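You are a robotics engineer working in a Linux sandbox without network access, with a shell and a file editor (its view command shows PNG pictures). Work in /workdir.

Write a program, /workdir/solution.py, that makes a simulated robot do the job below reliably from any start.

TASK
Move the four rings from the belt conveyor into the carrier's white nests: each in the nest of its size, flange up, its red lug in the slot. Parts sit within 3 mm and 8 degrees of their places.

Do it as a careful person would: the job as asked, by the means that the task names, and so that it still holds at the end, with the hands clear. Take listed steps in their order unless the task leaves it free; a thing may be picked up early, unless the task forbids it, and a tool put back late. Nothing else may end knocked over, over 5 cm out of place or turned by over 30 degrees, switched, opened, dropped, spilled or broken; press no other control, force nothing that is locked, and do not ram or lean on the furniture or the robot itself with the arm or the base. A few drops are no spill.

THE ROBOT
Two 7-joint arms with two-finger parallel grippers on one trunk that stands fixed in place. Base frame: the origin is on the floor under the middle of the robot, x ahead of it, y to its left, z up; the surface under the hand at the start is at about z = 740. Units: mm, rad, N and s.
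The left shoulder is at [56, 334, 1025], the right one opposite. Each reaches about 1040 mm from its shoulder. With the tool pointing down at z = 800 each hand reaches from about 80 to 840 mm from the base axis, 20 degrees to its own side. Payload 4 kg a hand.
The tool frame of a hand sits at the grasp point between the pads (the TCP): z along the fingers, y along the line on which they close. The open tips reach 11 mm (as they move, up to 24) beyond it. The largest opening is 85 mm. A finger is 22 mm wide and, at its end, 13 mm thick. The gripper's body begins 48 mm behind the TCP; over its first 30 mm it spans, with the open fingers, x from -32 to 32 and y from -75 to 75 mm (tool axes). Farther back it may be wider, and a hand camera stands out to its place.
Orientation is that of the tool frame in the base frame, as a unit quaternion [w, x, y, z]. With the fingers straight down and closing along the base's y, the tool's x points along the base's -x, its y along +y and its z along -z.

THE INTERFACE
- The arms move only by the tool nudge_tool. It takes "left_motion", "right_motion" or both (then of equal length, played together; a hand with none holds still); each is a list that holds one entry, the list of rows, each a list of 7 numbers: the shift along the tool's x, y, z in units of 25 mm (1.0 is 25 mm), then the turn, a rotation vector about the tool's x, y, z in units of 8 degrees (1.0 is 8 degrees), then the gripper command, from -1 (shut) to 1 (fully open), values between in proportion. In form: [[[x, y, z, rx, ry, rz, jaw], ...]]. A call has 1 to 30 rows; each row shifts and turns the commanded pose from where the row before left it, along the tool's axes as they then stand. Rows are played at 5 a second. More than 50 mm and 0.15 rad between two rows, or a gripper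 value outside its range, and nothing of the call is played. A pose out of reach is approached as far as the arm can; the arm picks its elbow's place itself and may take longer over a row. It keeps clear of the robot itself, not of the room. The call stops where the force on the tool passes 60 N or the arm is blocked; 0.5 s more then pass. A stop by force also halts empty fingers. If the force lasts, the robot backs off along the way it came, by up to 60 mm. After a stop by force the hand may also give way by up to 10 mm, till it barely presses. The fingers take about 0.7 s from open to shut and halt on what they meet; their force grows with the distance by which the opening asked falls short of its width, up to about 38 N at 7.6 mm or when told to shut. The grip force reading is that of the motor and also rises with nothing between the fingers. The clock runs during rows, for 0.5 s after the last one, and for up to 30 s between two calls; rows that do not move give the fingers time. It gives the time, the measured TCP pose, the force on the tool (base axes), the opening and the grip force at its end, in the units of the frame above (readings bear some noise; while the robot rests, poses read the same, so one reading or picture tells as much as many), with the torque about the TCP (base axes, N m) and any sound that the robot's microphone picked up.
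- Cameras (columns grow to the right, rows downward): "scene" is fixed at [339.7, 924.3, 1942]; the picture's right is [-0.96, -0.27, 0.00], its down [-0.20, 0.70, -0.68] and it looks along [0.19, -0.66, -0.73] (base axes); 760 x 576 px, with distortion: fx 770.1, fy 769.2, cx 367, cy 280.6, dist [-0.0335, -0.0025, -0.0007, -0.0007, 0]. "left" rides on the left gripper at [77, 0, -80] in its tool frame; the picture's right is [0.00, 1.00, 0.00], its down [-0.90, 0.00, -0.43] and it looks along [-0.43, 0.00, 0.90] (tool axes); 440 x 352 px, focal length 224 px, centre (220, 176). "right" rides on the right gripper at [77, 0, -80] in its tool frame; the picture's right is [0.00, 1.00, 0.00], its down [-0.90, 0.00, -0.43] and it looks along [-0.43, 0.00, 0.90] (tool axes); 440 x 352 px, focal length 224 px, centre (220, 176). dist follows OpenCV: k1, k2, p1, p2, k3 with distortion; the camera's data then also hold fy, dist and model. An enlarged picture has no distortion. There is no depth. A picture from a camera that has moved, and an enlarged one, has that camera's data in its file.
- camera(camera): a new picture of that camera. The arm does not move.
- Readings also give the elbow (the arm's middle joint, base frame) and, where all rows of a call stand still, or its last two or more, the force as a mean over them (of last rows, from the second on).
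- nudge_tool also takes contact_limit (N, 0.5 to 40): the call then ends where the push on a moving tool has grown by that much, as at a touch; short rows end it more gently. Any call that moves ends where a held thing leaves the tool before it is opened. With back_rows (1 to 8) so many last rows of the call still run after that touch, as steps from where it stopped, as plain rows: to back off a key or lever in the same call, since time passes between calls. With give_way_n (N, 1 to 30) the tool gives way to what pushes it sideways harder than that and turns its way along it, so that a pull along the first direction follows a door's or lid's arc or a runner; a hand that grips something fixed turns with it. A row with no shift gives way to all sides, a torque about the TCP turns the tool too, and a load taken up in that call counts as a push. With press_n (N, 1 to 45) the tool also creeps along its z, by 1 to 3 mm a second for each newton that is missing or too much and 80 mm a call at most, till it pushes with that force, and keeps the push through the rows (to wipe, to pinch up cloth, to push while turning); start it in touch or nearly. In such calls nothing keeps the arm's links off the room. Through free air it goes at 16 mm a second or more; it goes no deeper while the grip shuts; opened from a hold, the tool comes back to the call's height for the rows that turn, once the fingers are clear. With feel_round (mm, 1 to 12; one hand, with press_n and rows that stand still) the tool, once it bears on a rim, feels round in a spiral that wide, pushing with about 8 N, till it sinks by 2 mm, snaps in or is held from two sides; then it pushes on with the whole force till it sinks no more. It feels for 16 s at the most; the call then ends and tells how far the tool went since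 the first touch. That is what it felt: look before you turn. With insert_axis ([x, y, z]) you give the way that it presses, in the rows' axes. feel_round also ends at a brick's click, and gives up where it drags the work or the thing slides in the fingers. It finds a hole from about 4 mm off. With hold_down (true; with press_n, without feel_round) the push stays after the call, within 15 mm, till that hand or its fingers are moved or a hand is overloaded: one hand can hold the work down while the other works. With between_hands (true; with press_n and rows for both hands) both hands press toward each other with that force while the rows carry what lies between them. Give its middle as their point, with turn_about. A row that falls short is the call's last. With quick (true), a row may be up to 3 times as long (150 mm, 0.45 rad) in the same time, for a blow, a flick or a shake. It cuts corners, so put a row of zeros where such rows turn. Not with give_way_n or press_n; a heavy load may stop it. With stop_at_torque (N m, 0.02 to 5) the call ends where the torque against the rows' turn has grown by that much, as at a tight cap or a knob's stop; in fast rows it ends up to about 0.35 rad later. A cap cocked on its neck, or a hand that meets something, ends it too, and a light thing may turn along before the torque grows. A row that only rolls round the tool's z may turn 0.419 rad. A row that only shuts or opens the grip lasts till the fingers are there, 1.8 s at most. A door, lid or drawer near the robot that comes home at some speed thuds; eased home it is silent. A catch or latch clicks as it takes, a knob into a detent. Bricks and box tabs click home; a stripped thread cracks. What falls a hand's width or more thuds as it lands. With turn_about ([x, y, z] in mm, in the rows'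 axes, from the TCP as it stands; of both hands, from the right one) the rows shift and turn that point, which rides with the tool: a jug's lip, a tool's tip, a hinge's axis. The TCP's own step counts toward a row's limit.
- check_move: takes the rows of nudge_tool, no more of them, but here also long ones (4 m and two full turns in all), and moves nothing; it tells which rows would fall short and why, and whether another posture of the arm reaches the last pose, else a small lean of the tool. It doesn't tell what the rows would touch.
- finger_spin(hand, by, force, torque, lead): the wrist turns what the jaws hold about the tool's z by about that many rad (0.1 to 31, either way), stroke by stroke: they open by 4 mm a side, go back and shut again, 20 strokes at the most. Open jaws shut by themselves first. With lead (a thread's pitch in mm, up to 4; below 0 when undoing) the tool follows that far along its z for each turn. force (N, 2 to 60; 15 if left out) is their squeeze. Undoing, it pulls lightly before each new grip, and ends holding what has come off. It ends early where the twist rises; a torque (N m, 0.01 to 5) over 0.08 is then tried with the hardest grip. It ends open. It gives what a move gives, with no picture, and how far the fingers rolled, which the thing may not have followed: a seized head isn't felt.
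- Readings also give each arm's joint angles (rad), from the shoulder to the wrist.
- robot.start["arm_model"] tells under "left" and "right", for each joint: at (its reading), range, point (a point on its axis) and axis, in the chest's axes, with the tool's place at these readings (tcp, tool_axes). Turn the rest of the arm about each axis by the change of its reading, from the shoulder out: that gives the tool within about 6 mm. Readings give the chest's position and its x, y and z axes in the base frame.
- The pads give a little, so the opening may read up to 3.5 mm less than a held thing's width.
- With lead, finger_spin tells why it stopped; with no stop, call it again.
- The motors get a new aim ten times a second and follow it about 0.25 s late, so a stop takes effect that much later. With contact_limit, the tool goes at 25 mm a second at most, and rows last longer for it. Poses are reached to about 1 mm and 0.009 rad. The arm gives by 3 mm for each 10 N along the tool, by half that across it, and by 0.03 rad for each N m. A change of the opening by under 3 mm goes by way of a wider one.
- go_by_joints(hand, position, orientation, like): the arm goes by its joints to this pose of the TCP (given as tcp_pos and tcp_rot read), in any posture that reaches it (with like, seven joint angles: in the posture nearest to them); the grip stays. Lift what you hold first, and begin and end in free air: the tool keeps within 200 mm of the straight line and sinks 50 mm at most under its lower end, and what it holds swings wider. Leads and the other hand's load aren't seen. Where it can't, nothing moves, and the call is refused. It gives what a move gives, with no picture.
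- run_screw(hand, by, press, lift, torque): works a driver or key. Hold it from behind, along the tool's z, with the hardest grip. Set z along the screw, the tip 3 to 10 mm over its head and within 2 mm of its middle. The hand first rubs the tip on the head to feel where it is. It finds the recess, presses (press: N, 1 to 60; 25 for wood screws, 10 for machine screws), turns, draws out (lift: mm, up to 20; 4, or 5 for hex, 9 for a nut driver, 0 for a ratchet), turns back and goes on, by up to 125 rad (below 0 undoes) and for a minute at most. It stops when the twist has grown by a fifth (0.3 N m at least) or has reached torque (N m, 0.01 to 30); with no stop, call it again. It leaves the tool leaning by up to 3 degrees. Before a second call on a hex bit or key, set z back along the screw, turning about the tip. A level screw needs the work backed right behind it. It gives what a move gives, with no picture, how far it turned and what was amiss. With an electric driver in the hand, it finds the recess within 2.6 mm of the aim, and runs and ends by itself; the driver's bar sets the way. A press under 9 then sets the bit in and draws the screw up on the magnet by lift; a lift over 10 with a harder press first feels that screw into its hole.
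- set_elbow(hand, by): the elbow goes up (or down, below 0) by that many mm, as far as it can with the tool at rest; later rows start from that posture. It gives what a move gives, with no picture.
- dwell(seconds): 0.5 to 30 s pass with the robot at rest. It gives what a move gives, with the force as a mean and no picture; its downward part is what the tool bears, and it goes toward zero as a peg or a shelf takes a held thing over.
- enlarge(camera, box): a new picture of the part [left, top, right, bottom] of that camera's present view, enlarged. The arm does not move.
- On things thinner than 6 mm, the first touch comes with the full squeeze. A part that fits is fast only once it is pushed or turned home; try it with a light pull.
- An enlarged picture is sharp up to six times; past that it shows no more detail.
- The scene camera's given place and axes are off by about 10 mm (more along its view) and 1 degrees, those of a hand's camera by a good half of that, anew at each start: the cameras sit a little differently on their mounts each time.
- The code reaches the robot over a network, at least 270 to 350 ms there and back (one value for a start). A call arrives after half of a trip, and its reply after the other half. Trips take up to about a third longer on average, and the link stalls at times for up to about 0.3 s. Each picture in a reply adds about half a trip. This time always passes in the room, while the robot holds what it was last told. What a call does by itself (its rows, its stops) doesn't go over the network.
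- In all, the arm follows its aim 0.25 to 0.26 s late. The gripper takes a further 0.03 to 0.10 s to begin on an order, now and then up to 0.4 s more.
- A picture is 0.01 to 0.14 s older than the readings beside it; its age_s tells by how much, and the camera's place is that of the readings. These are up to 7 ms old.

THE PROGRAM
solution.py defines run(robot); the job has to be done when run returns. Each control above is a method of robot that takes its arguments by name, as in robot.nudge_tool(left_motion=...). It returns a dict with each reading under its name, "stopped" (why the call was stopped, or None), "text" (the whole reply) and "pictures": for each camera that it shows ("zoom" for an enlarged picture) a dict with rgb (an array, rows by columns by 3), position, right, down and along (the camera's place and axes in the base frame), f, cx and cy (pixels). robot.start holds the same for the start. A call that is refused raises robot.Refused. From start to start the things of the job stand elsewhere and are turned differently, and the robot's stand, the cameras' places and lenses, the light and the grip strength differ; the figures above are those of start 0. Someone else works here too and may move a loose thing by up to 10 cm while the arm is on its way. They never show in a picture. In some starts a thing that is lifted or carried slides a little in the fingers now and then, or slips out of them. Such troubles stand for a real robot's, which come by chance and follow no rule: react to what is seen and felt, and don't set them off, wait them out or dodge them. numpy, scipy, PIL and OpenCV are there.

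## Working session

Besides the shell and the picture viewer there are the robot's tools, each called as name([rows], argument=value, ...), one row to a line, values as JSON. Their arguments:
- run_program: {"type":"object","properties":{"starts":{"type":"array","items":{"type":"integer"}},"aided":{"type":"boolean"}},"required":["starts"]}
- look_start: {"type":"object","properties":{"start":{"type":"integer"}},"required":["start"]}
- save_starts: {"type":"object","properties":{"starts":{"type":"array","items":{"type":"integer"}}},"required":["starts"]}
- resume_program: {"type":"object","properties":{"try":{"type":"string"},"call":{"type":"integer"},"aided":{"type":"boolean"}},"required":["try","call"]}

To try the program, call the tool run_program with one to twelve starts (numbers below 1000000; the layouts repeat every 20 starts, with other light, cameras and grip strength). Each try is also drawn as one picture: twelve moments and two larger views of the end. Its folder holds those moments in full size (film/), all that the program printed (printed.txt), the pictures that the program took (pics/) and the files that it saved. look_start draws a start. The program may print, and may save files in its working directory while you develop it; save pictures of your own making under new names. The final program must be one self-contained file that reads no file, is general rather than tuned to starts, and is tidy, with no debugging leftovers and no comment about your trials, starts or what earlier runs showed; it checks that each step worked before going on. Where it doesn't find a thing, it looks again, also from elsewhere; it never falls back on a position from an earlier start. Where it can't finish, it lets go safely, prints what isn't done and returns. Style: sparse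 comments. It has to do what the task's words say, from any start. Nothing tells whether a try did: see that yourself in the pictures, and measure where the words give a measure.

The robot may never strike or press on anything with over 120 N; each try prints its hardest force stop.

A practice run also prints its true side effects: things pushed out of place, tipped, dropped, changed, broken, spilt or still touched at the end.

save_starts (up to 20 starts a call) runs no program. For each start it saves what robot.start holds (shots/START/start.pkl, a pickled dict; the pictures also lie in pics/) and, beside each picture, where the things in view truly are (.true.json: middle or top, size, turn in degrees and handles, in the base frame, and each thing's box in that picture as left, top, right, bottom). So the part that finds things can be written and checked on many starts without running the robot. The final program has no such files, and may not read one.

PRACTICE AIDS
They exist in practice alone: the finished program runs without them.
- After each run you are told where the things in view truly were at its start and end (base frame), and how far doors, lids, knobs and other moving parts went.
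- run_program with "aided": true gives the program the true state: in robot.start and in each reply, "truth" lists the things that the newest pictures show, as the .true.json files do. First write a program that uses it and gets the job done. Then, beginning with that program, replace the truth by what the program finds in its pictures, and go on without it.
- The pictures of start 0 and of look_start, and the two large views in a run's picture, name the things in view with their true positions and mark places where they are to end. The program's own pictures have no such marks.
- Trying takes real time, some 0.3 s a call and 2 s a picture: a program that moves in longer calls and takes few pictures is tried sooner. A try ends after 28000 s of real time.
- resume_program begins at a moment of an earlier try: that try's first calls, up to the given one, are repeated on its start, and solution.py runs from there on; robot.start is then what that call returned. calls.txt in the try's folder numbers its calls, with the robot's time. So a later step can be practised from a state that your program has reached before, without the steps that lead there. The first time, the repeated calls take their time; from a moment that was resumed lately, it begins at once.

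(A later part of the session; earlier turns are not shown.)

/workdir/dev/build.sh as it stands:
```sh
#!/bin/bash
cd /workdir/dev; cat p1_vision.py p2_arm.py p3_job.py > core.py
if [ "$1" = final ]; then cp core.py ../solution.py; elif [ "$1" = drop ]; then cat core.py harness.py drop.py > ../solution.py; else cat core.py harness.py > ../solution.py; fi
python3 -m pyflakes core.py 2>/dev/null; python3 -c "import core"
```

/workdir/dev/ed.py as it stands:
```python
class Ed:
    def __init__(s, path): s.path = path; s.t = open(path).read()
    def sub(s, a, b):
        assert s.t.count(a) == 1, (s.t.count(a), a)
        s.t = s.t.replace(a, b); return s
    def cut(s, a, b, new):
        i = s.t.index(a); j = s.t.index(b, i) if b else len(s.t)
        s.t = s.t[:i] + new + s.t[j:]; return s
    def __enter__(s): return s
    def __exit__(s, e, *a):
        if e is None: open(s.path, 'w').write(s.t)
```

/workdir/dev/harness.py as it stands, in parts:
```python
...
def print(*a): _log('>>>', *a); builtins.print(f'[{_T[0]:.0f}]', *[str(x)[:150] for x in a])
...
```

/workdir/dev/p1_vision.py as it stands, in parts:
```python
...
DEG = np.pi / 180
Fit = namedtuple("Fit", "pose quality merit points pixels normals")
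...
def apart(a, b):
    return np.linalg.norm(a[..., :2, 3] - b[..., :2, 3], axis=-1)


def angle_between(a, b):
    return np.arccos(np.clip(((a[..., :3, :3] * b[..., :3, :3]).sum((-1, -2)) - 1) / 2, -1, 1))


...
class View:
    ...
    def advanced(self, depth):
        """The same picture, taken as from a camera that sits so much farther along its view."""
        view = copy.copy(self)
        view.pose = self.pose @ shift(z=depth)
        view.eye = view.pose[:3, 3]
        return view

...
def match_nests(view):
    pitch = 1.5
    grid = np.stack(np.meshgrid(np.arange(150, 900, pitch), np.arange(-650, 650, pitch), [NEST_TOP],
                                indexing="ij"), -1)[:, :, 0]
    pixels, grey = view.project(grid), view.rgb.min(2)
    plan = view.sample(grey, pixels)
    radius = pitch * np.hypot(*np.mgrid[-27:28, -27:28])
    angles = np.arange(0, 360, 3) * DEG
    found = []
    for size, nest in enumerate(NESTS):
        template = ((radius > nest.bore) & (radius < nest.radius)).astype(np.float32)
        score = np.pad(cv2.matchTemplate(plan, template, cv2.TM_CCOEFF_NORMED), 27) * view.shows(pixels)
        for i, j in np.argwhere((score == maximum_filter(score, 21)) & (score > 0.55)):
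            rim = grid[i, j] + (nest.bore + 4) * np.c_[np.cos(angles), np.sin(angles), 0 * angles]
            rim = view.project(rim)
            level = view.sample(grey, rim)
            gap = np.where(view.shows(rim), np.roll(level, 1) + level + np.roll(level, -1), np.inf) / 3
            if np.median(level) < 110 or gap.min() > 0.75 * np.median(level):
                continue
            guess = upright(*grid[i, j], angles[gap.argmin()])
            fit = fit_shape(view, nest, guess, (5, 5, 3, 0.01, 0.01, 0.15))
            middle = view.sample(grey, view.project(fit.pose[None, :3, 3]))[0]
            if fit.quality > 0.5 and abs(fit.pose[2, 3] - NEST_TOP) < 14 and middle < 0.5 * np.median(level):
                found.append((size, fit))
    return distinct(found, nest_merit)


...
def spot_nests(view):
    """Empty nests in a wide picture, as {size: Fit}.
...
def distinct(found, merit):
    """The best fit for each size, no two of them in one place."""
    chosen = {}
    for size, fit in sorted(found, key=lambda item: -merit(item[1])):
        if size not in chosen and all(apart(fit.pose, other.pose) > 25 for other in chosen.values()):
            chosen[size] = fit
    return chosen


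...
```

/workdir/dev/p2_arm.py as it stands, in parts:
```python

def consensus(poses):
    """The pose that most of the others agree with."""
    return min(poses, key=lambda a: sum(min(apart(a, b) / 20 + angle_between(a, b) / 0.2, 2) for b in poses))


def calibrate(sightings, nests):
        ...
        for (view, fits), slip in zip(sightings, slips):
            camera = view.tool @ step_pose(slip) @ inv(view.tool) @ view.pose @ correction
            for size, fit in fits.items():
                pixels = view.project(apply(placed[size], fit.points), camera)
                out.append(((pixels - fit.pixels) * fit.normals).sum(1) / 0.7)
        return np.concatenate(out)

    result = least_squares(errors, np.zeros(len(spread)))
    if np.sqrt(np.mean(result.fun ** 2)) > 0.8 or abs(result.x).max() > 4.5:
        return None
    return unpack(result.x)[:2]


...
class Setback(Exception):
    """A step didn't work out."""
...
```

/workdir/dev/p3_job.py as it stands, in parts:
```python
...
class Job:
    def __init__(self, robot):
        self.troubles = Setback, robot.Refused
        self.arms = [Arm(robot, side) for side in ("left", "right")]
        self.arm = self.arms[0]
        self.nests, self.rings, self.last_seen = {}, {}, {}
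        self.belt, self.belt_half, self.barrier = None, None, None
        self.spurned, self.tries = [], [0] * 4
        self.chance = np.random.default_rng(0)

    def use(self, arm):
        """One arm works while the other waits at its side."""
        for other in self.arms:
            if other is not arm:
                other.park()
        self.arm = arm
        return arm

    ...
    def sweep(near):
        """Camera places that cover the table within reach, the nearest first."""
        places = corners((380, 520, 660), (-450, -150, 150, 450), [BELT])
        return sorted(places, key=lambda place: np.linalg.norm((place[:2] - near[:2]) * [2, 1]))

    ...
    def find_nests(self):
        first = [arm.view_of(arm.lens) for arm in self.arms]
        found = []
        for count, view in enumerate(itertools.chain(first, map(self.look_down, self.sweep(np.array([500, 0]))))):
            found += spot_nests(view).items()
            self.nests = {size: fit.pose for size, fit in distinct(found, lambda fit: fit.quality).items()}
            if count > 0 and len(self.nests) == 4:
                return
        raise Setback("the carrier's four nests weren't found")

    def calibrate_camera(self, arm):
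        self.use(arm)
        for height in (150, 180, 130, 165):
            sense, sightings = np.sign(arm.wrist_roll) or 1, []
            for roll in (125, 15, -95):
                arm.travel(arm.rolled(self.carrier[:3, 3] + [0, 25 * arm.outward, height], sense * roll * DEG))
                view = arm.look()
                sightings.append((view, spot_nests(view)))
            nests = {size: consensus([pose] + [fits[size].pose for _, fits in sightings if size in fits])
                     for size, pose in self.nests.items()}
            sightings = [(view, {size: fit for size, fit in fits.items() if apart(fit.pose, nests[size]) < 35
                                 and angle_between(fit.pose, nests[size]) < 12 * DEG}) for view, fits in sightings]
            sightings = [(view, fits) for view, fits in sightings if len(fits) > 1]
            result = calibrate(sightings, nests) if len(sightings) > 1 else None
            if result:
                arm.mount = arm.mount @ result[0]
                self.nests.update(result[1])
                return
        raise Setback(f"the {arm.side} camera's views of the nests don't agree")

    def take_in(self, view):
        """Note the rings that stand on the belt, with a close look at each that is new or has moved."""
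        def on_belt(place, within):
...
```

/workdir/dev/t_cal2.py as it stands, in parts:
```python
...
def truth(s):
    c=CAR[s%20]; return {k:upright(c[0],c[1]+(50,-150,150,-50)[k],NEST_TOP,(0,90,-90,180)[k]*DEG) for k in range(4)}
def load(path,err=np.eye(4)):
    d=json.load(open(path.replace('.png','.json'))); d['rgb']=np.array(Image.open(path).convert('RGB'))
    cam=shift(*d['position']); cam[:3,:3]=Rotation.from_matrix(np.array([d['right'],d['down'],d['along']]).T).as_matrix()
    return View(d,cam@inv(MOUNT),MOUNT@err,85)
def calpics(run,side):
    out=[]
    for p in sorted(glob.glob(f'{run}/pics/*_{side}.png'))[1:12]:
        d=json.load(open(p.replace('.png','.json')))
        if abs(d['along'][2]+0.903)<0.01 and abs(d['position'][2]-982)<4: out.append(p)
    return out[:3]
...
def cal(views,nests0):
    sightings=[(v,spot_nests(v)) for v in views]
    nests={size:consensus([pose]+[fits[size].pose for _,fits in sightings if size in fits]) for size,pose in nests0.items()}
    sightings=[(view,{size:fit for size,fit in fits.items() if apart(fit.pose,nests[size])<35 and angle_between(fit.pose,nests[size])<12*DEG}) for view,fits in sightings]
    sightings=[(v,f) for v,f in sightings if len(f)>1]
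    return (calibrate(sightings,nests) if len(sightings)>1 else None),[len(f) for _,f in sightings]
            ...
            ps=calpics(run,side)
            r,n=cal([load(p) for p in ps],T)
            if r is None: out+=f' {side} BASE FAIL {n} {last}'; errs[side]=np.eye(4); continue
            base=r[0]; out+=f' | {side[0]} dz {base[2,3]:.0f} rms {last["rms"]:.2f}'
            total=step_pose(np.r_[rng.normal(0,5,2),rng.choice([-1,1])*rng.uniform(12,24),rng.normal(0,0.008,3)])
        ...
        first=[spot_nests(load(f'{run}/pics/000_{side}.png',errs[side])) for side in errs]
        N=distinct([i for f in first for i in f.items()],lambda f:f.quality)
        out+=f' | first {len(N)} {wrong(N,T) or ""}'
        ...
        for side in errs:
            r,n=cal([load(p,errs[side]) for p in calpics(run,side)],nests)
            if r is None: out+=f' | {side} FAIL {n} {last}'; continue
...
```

```bash
cd /workdir/dev; python3 - <<'E'
from ed import Ed
with Ed('p1_vision.py') as e:
    e.sub('apart(fit.pose, other.pose) > 25 for other in chosen.values()','apart(fit.pose, other.pose) > 38 for other in chosen.values()')
with Ed('p2_arm.py') as e:
    e.sub('''def consensus(poses):
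    """The pose that most of the others agree with."""
    return min(poses, key=lambda a: sum(min(apart(a, b) / 20 + angle_between(a, b) / 0.2, 2) for b in poses))
''','''def agree(a, b):
    return apart(a, b) < 35 and angle_between(a, b) < 12 * DEG


def consensus(found):
    """From a list of (size, Fit), the pose for each size that the others bear out best."""
    def backing(size, pose):
        return sum(fit.quality for other, fit in found if other == size and agree(pose, fit.pose))

    backed = [(size, fit._replace(merit=backing(size, fit.pose))) for size, fit in found]
    return {size: fit.pose for size, fit in distinct(backed, merit_of).items()}
''')
    e.sub('np.sqrt(np.mean(result.fun ** 2)) > 0.8','np.sqrt(np.mean(result.fun ** 2)) > 0.9')
with Ed('p3_job.py') as e:
    e.sub('''        self.nests, self.rings, self.last_seen = {}, {}, {}
''','''        self.nests, self.nest_fits, self.rings, self.last_seen = {}, [], {}, {}
''')
    e.sub('''        found = []
        for count, view in enumerate(itertools.chain(first, map(self.look_down, self.sweep(np.array([500, 0]))))):
            found += spot_nests(view).items()
            self.nests = {size: fit.pose for size, fit in distinct(found, lambda fit: fit.quality).items()}
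''','''        for count, view in enumerate(itertools.chain(first, map(self.look_down, self.sweep(np.array([500, 0]))))):
            self.nest_fits += spot_nests(view).items()
            self.nests = consensus(self.nest_fits)
''')
    e.sub('''        self.use(arm)
        for height in (150, 180, 130, 165):''','''        self.use(arm)
        measured = set()
        for height in (150, 180, 130, 165):''')
    e.sub('''                sightings.append((view, spot_nests(view)))
            nests = {size: consensus([pose] + [fits[size].pose for _, fits in sightings if size in fits])
                     for size, pose in self.nests.items()}
            sightings = [(view, {size: fit for size, fit in fits.items() if apart(fit.pose, nests[size]) < 35
                                 and angle_between(fit.pose, nests[size]) < 12 * DEG}) for view, fits in sightings]
''','''                sightings.append((view, spot_nests(view)))
                self.nest_fits += sightings[-1][1].items()
            nests = consensus(self.nest_fits)
            sightings = [(view, {size: fits[size] for size in fits.keys() & nests.keys()
                                 if agree(fits[size].pose, nests[size])}) for view, fits in sightings]
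''')
    e.sub('''                self.nests.update(result[1])
                return
        raise Setback(f"the {arm.side} camera's views of the nests don't agree")''','''                self.nests.update(result[1])
                measured.update(result[1])
            if len(measured) == 4:
                return
        if not measured:
            raise Setback(f"the {arm.side} camera's views of the nests don't agree")''')
with Ed('t_cal2.py') as e:
    e.sub('''    nests={size:consensus([pose]+[fits[size].pose for _,fits in sightings if size in fits]) for size,pose in nests0.items()}
    sightings=[(view,{size:fit for size,fit in fits.items() if apart(fit.pose,nests[size])<35 and angle_between(fit.pose,nests[size])<12*DEG}) for view,fits in sightings]
''','''    nests0+=[i for _,f in sightings for i in f.items()]
    nests=consensus(nests0)
    sightings=[(view,{size:fits[size] for size in fits.keys()&nests.keys() if agree(fits[size].pose,nests[size])}) for view,fits in sightings]
''')
    e.sub("cal([load(p) for p in ps],T)","cal([load(p) for p in ps],[])")
    e.sub("BASE FAIL {n}","BASE FAIL {len(ps)} pics {n}")
    e.sub("""rms {last["rms"]:.2f}'""","""rms {last["rms"]:.2f} n{len(r[1])} e{max(apart(r[1][k],T[k]) for k in r[1]):.1f}'""")
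    e.sub("N=distinct([i for f in first for i in f.items()],lambda f:f.quality)","pool=[i for f in first for i in f.items()]; N={k:Fit(p,0,0,0,0,0) for k,p in consensus(pool).items()}")
    e.sub("calpics(run,side)],nests)","calpics(run,side)],pool)")
    e.sub("abs(d['along'][2]+0.903)<0.01 and abs(d['position'][2]-982)<4","abs(d['along'][2]+0.903)<0.015 and abs(d['position'][2]-982)<7")
    e.sub("[1:12]","[1:22]")
    e.sub("{n} err","{n} n{len(r[1])} err")
E
./build.sh; export OMP_NUM_THREADS=1 OPENBLAS_NUM_THREADS=1; (python3 t_cal2.py 0 > /tmp/c0.txt 2>&1 & python3 t_cal2.py 1 > /tmp/c1.txt 2>&1; wait); cat /tmp/c0.txt /tmp/c1.txt | sed 's/rms //g; s/ x [0-9.]*//g' | cut -c1-190
```

```text
200 | l dz 4 0.30 n4 e1.4 | r dz -1 0.37 n4 e1.3 | first 4  | [4, 3, 3] n4 err 1.6 | [4, 3, 3] n4 err 2.9
202 left BASE FAIL 3 pics [2, 3] {'rms': np.float64(1.3742532302681485), 'max': np.float64(2.8531792872740933)} | r dz -4 0.40 n4 e1.5 | first 4  | left FAIL [4] {'rms': np.float64(0.4037813
204 | l dz 9 0.42 n4 e2.3 | r dz 5 0.37 n4 e1.1 | first 4  | [4, 3, 3] n4 err 2.7 | [4, 3, 3] n4 err 1.1
206 | l dz -10 0.33 n4 e1.5 | r dz 2 0.36 n4 e1.2 | first 4  | [4, 4, 4] n4 err 2.7 | [4, 3, 3] n4 err 1.1
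208 | l dz 3 0.40 n4 e1.8 | r dz -4 0.31 n4 e2.1 | first 4  | [4, 3, 4] n4 err 1.2 | [4, 3, 4] n4 err 1.3
210 | l dz -1 0.45 n4 e2.3 | r dz 4 0.55 n4 e1.4 | first 4  | [4, 2, 4] n4 err 1.9 | [4, 3, 2] n4 err 1.4
212 | l dz 5 0.35 n4 e1.6 | r dz -3 0.56 n4 e1.3 | first 4  | [4, 2] n4 err 3.7 | [4, 3, 2] n4 err 1.0
214 | l dz -0 0.55 n4 e2.0 | r dz 1 0.42 n4 e1.4 | first 4  | [4, 2] n4 err 3.5 | [4, 3, 3] n4 err 0.6
216 | l dz -6 0.39 n4 e1.8 | r dz -8 0.46 n4 e1.1 | first 3  | [4, 3, 3] n4 err 2.8 | [4, 3, 4] n4 err 4.0
218 | l dz 4 0.45 n4 e1.4 | r dz -2 0.53 n4 e1.1 | first 3  | [4, 3, 3] n4 err 1.2 | [4, 3, 3] n4 err 0.9
220 | l dz -3 0.55 n4 e1.5 | r dz 1 0.50 n4 e1.4 | first 4 {1: (0, [17.0, 321.0, 3.0]), 2: (0, [19.0, -159.0, 0.0])} | [4, 3, 3] n4 err 2.3 | [4, 4, 4] n4 err 1.5
222 | l dz 8 0.32 n4 e3.0 | r dz -6 0.40 n4 e1.3 | first 4  | [4, 2, 3] n4 err 2.7 | [4, 3, 4] n4 err 0.8
300 | l dz 5 0.58 n4 e1.3 | r dz -2 0.39 n4 e2.6 | first 4  | [4, 2, 2] n4 err 2.0 | [3, 2, 3] n3 err 4.6
302 | l dz 0 0.34 n4 e1.2 | r dz -6 0.54 n4 e2.0 | first 4  | [4, 3, 3] n4 err 1.1 | [4, 3, 3] n4 err 2.3
304 | l dz -3 0.36 n4 e2.0 | r dz 12 0.51 n4 e1.5 | first 4  | [4, 2] n4 err 1.3 | [4, 3, 3] n4 err 0.7
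306 | l dz 9 0.52 n4 e1.2 | r dz 14 0.55 n4 e1.5 | first 3 {1: (0, [-0.0, 289.0, 4.0]), 2: (0, [1.0, -191.0, 0.0]), 0: (0, [1.0, -178.0, 4.0])} | [4, 2, 4] n4 err 1.4 | [4, 3, 4] n4 err 1.9
308 | l dz 3 0.39 n4 e0.4 | r dz 8 0.57 n4 e1.9 | first 4  | [4, 3, 4] n4 err 1.6 | [4, 2, 4] n4 err 3.3
310 | l dz -2 0.56 n4 e1.5 | r dz -10 0.53 n4 e1.4 | first 4  | [4, 3, 3] n4 err 0.7 | [4, 3, 2] n4 err 3.3
312 | l dz 9 0.31 n4 e1.6 | r dz -11 0.42 n4 e1.3 | first 4  | [4, 2] n4 err 2.6 | [4, 3, 3] n4 err 4.0
314 | l dz 10 0.40 n4 e2.1 | r dz 6 0.38 n4 e1.6 | first 4  | [4, 2, 2] n4 err 3.4 | [4, 3, 3] n4 err 1.7
316 | l dz -15 0.40 n4 e1.3 | r dz 15 0.57 n3 e1.4 | first 4  | [4, 4, 3] n4 err 1.8 | [3, 3, 3] n3 err 1.8
318 | l dz -2 0.29 n4 e1.0 | r dz 1 0.33 n4 e1.5 | first 4  | [4, 3, 3] n4 err 3.2 | [4, 3, 3] n4 err 1.9
320 | l dz 3 0.44 n4 e1.0 | r dz -0 0.32 n4 e0.8 | first 4  | [4, 2, 3] n4 err 1.2 | [4, 3, 3] n4 err 2.2
322 | l dz 6 0.44 n4 e2.0 | r dz 17 0.51 n4 e1.9 | first 4  | [4, 3, 3] n4 err 1.4 | [4, 3, 3] n4 err 5.4
201 | l dz 8 0.33 n4 e0.7 | r dz 6 0.29 n4 e0.7 | first 4  | [4, 2, 4] n4 err 0.9 | [4, 3, 3] n4 err 1.4
203 | l dz 4 0.33 n4 e0.3 | r dz 4 0.32 n4 e0.8 | first 4  | [4, 3, 3] n4 err 0.3 | [4, 3, 3] n4 err 0.6
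205 | l dz -1 0.32 n4 e1.4 | r dz 2 0.40 n4 e1.3 | first 4  | [4, 2, 3] n4 err 3.2 | [4, 3, 3] n4 err 2.3
207 | l dz 2 0.30 n4 e0.9 | r dz 2 0.37 n4 e2.0 | first 4  | [4, 2, 2] n4 err 1.2 | [4, 3, 3] n4 err 2.0
209 | l dz -6 0.39 n4 e0.4 | r dz 2 0.47 n4 e1.5 | first 4  | [4, 3, 3] n4 err 0.9 | [4, 3, 3] n4 err 1.3
211 | l dz 2 0.39 n4 e0.5 | r dz 0 0.56 n4 e1.2 | first 4  | [4, 3, 3] n4 err 1.8 | [4, 2, 4] n4 err 1.6
213 | l dz 4 0.49 n4 e1.5 | r dz -6 0.51 n4 e1.6 | first 4  | [4, 2, 2] n4 err 1.8 | [4, 3, 3] n4 err 2.1
215 | l dz -6 0.54 n4 e4.9 | r dz 24 0.58 n3 e281.8 | first 2 {0: (0, [18.0, -212.0, 7.0])} | [4, 2] n4 err 4.3 | right FAIL [2] {'rms': np.float64(0.527636898487915), 'max': np.float64(2.18
217 | l dz 5 0.40 n4 e2.2 | r dz 8 0.40 n4 e1.3 | first 4  | [3, 4, 3] n4 err 2.8 | [4, 3, 4] n4 err 1.4
219 | l dz -3 0.56 n4 e1.1 | r dz -7 0.41 n4 e1.9 | first 4  | [4, 3, 3] n4 err 3.6 | [4, 3, 3] n4 err 0.9
221 | l dz 2 0.30 n4 e1.3 | r dz -2 0.45 n4 e0.6 | first 4  | [3, 4, 3] n4 err 0.4 | [4, 3, 3] n4 err 2.2
223 | l dz -16 0.34 n4 e0.4 | r dz -2 0.53 n4 e0.7 | first 4  | [4, 3, 3] n4 err 0.5 | [4, 4, 2] n4 err 0.8
301 | l dz -10 0.46 n4 e1.2 | r dz -3 0.38 n4 e0.6 | first 4  | [4, 4, 3] n4 err 0.9 | [4, 3, 3] n4 err 1.5
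303 | l dz 9 0.42 n4 e1.4 | r dz -2 0.39 n4 e1.1 | first 4  | [4, 3, 4] n4 err 2.0 | [4, 4, 3] n4 err 1.2
305 | l dz -5 0.32 n4 e0.9 | r dz 0 0.48 n4 e1.1 | first 4  | [4, 2, 2] n4 err 0.7 | [4, 3, 4] n4 err 0.9
307 | l dz 5 0.48 n4 e1.4 | r dz -6 0.44 n4 e0.6 | first 4  | [4, 3, 3] n4 err 2.7 | [4, 3, 4] n4 err 1.4
309 | l dz 3 0.34 n4 e1.1 | r dz 10 0.46 n4 e2.5 | first 4  | [4, 3, 2] n4 err 0.8 | [4, 2, 3] n4 err 2.2
311 | l dz 4 0.62 n4 e1.9 | r dz 6 0.47 n4 e1.6 | first 4  | [4, 2, 3] n4 err 1.6 | [4, 4, 3] n4 err 1.7
313 | l dz -10 0.34 n4 e0.8 | r dz -0 0.42 n4 e1.3 | first 4  | [4, 3, 3] n4 err 1.5 | [4, 3, 3] n4 err 3.6
315 | l dz -4 0.47 n4 e1.1 | r dz -14 0.35 n4 e0.9 | first 4  | [4, 3, 3] n4 err 1.1 | [4, 3, 3] n4 err 1.5
317 | l dz -7 0.31 n4 e1.6 | r dz -6 0.41 n4 e0.4 | first 4  | [4, 3, 3] n4 err 1.9 | [4, 3, 3] n4 err 0.3
319 | l dz 8 0.40 n4 e0.8 | r dz -9 0.31 n4 e1.4 | first 4  | [4, 3, 3] n4 err 1.0 | [4, 3, 3] n4 err 1.5
321 | l dz 1 0.42 n4 e1.3 | r dz 9 0.49 n4 e2.8 | first 4  | [4, 4, 3] n4 err 2.4 | [4, 3, 3] n4 err 3.4
323 | l dz 7 0.51 n4 e1.7 | r dz -0 0.43 n4 e1.4 | first 4  | [4, 3, 3] n4 err 1.6 | [4, 3, 3] n4 err 2.1
```

```bash
cd /workdir/dev; cat > t_cal3.py <<'E'
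from t_cal2 import *
im=Image.new('RGB',(1320,704))
for i,(run,side) in enumerate([('../runs/025_start202','left'),('../runs/026_start215','right')]):
    T=truth(int(run.split('start')[1]))
    for j,p in enumerate(calpics(run,side)):
        im.paste(Image.open(p).convert('RGB'),(440*j,352*i)); v=load(p); print(p,v.eye)
        for d in (0,-10,10,-20,20):
            f=match_nests(v.advanced(d)); print('   ',d,round(sum(map(nest_merit,f.values())),2),{k:(round(float(x.quality),2),(x.pose[:3,3]-T[k][:3,3]).round().astype(int).tolist()) for k,x in sorted(f.items())})
im.save('/tmp/chk.png')
E
python3 t_cal3.py; grep calibrate ../runs/025_start202/log.txt ../runs/026_start215/log.txt | cut -c1-120
```

```text
../runs/025_start202/pics/009_left.png [380.4 -89.3 983.9]
    0 2.52 {0: (0.62, [6, 6, 4]), 1: (0.66, [7, 8, 0]), 2: (0.71, [6, 6, 4]), 3: (0.61, [6, 7, 1])}
    -10 0.85 {0: (0.51, [3, 7, 9]), 3: (0.51, [3, 6, 7])}
    10 1.77 {0: (0.64, [9, 6, -3]), 1: (0.58, [10, 10, -7]), 2: (0.78, [3, -187, 12])}
    -20 0 {}
    20 2.07 {0: (0.73, [6, -174, 6]), 1: (0.75, [6, 292, 8]), 2: (0.78, [7, -186, 4])}
../runs/025_start202/pics/011_left.png [ 491.6 -142.8  983.8]
    0 1.03 {0: (0.58, [-8, 3, 3]), 2: (0.51, [-8, 3, 2])}
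    -10 0.46 {0: (0.55, [-6, 1, 9])}
    10 1.01 {0: (0.56, [-9, 6, -4]), 1: (0.61, [-6, 289, 13])}
    -20 0 {}
    20 1.07 {0: (0.54, [-11, 9, -11]), 1: (0.71, [-8, 290, 7])}
../runs/025_start202/pics/014_left.png [504.9 -18.7 981.1]
    0 1.81 {0: (0.65, [1, -8, 2]), 2: (0.58, [0, -9, -1]), 3: (0.64, [1, -7, 3])}
    -10 1.02 {0: (0.53, [3, -5, 8]), 2: (0.64, [3, -5, 6])}
    10 1.84 {0: (0.61, [-1, -11, -6]), 1: (0.76, [3, 282, 12]), 2: (0.77, [3, -198, 13])}
    -20 0 {}
    20 1.85 {0: (0.55, [-4, -14, -13]), 1: (0.76, [0, 279, 4]), 2: (0.76, [0, -201, 5])}
../runs/026_start215/pics/035_right.png [331.3 -49.1 983.9]
    0 1.75 {0: (0.51, [-2, 4, 0]), 1: (0.56, [-2, 6, 2]), 2: (0.72, [-3, 3, -1])}
    -10 1.6 {0: (0.61, [-6, 6, 6]), 2: (0.65, [-7, 6, 6]), 3: (0.53, [-5, 5, 7])}
    10 1.63 {0: (0.53, [-5, -182, 14]), 1: (0.77, [-6, 287, 11]), 2: (0.7, [-4, -193, 11])}
    -20 0.39 {2: (0.51, [-10, 9, 12])}
    20 2.07 {0: (0.69, [-1, -182, 7]), 1: (0.79, [-2, 285, 3]), 2: (0.72, [-1, -194, 3])}
../runs/026_start215/pics/037_right.png [453.6 -14.2 980.1]
    0 0.61 {0: (0.62, [5, 1, -1])}
    -10 1.0 {0: (0.57, [8, 5, 6]), 1: (0.53, [8, 4, 3])}
    10 1.05 {0: (0.55, [8, -184, 9]), 2: (0.67, [7, -194, 9])}
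    -20 0.49 {1: (0.58, [6, 210, -8])}
    20 1.19 {0: (0.55, [6, -184, 4]), 2: (0.67, [5, -197, 0])}
../runs/026_start215/pics/040_right.png [ 446.3 -140.   984.1]
    0 1.7 {0: (0.55, [0, -6, 2]), 1: (0.52, [0, -4, -1]), 3: (0.67, [0, -5, 0])}
    -10 1.08 {0: (0.56, [1, -8, 8]), 3: (0.67, [2, -8, 8])}
    10 1.16 {0: (0.53, [-2, -4, -5]), 2: (0.8, [2, -204, 12])}
    -20 0 {}
    20 0.76 {2: (0.8, [0, -201, 3])}
../runs/025_start202/log.txt:[31] calibrate -> ((-3.3,-5.0,-1.2 yaw -0.2 tilt 0.7), {0:(454.7,-49.2,762.5 yaw 0.9 tilt 0
../runs/025_start202/log.txt:[56] calibrate -> ((1.3,-3.7,-4.6 yaw -0.2 tilt 0.3), {0:(455.7,-49.6,762.5 yaw -0.0 tilt 0
../runs/026_start215/log.txt:[32] calibrate -> None (0.2s)
../runs/026_start215/log.txt:[43] calibrate -> ((-5.4,0.0,-3.5 yaw -0.1 tilt 0.4), {0:(405.9,-0.1,762.5 yaw -1.3 tilt 0.
../runs/026_start215/log.txt:[71] calibrate -> ((-4.4,3.4,0.8 yaw 0.2 tilt 0.2), {0:(405.4,-0.7,762.5 yaw 0.2 tilt 0.0),
```

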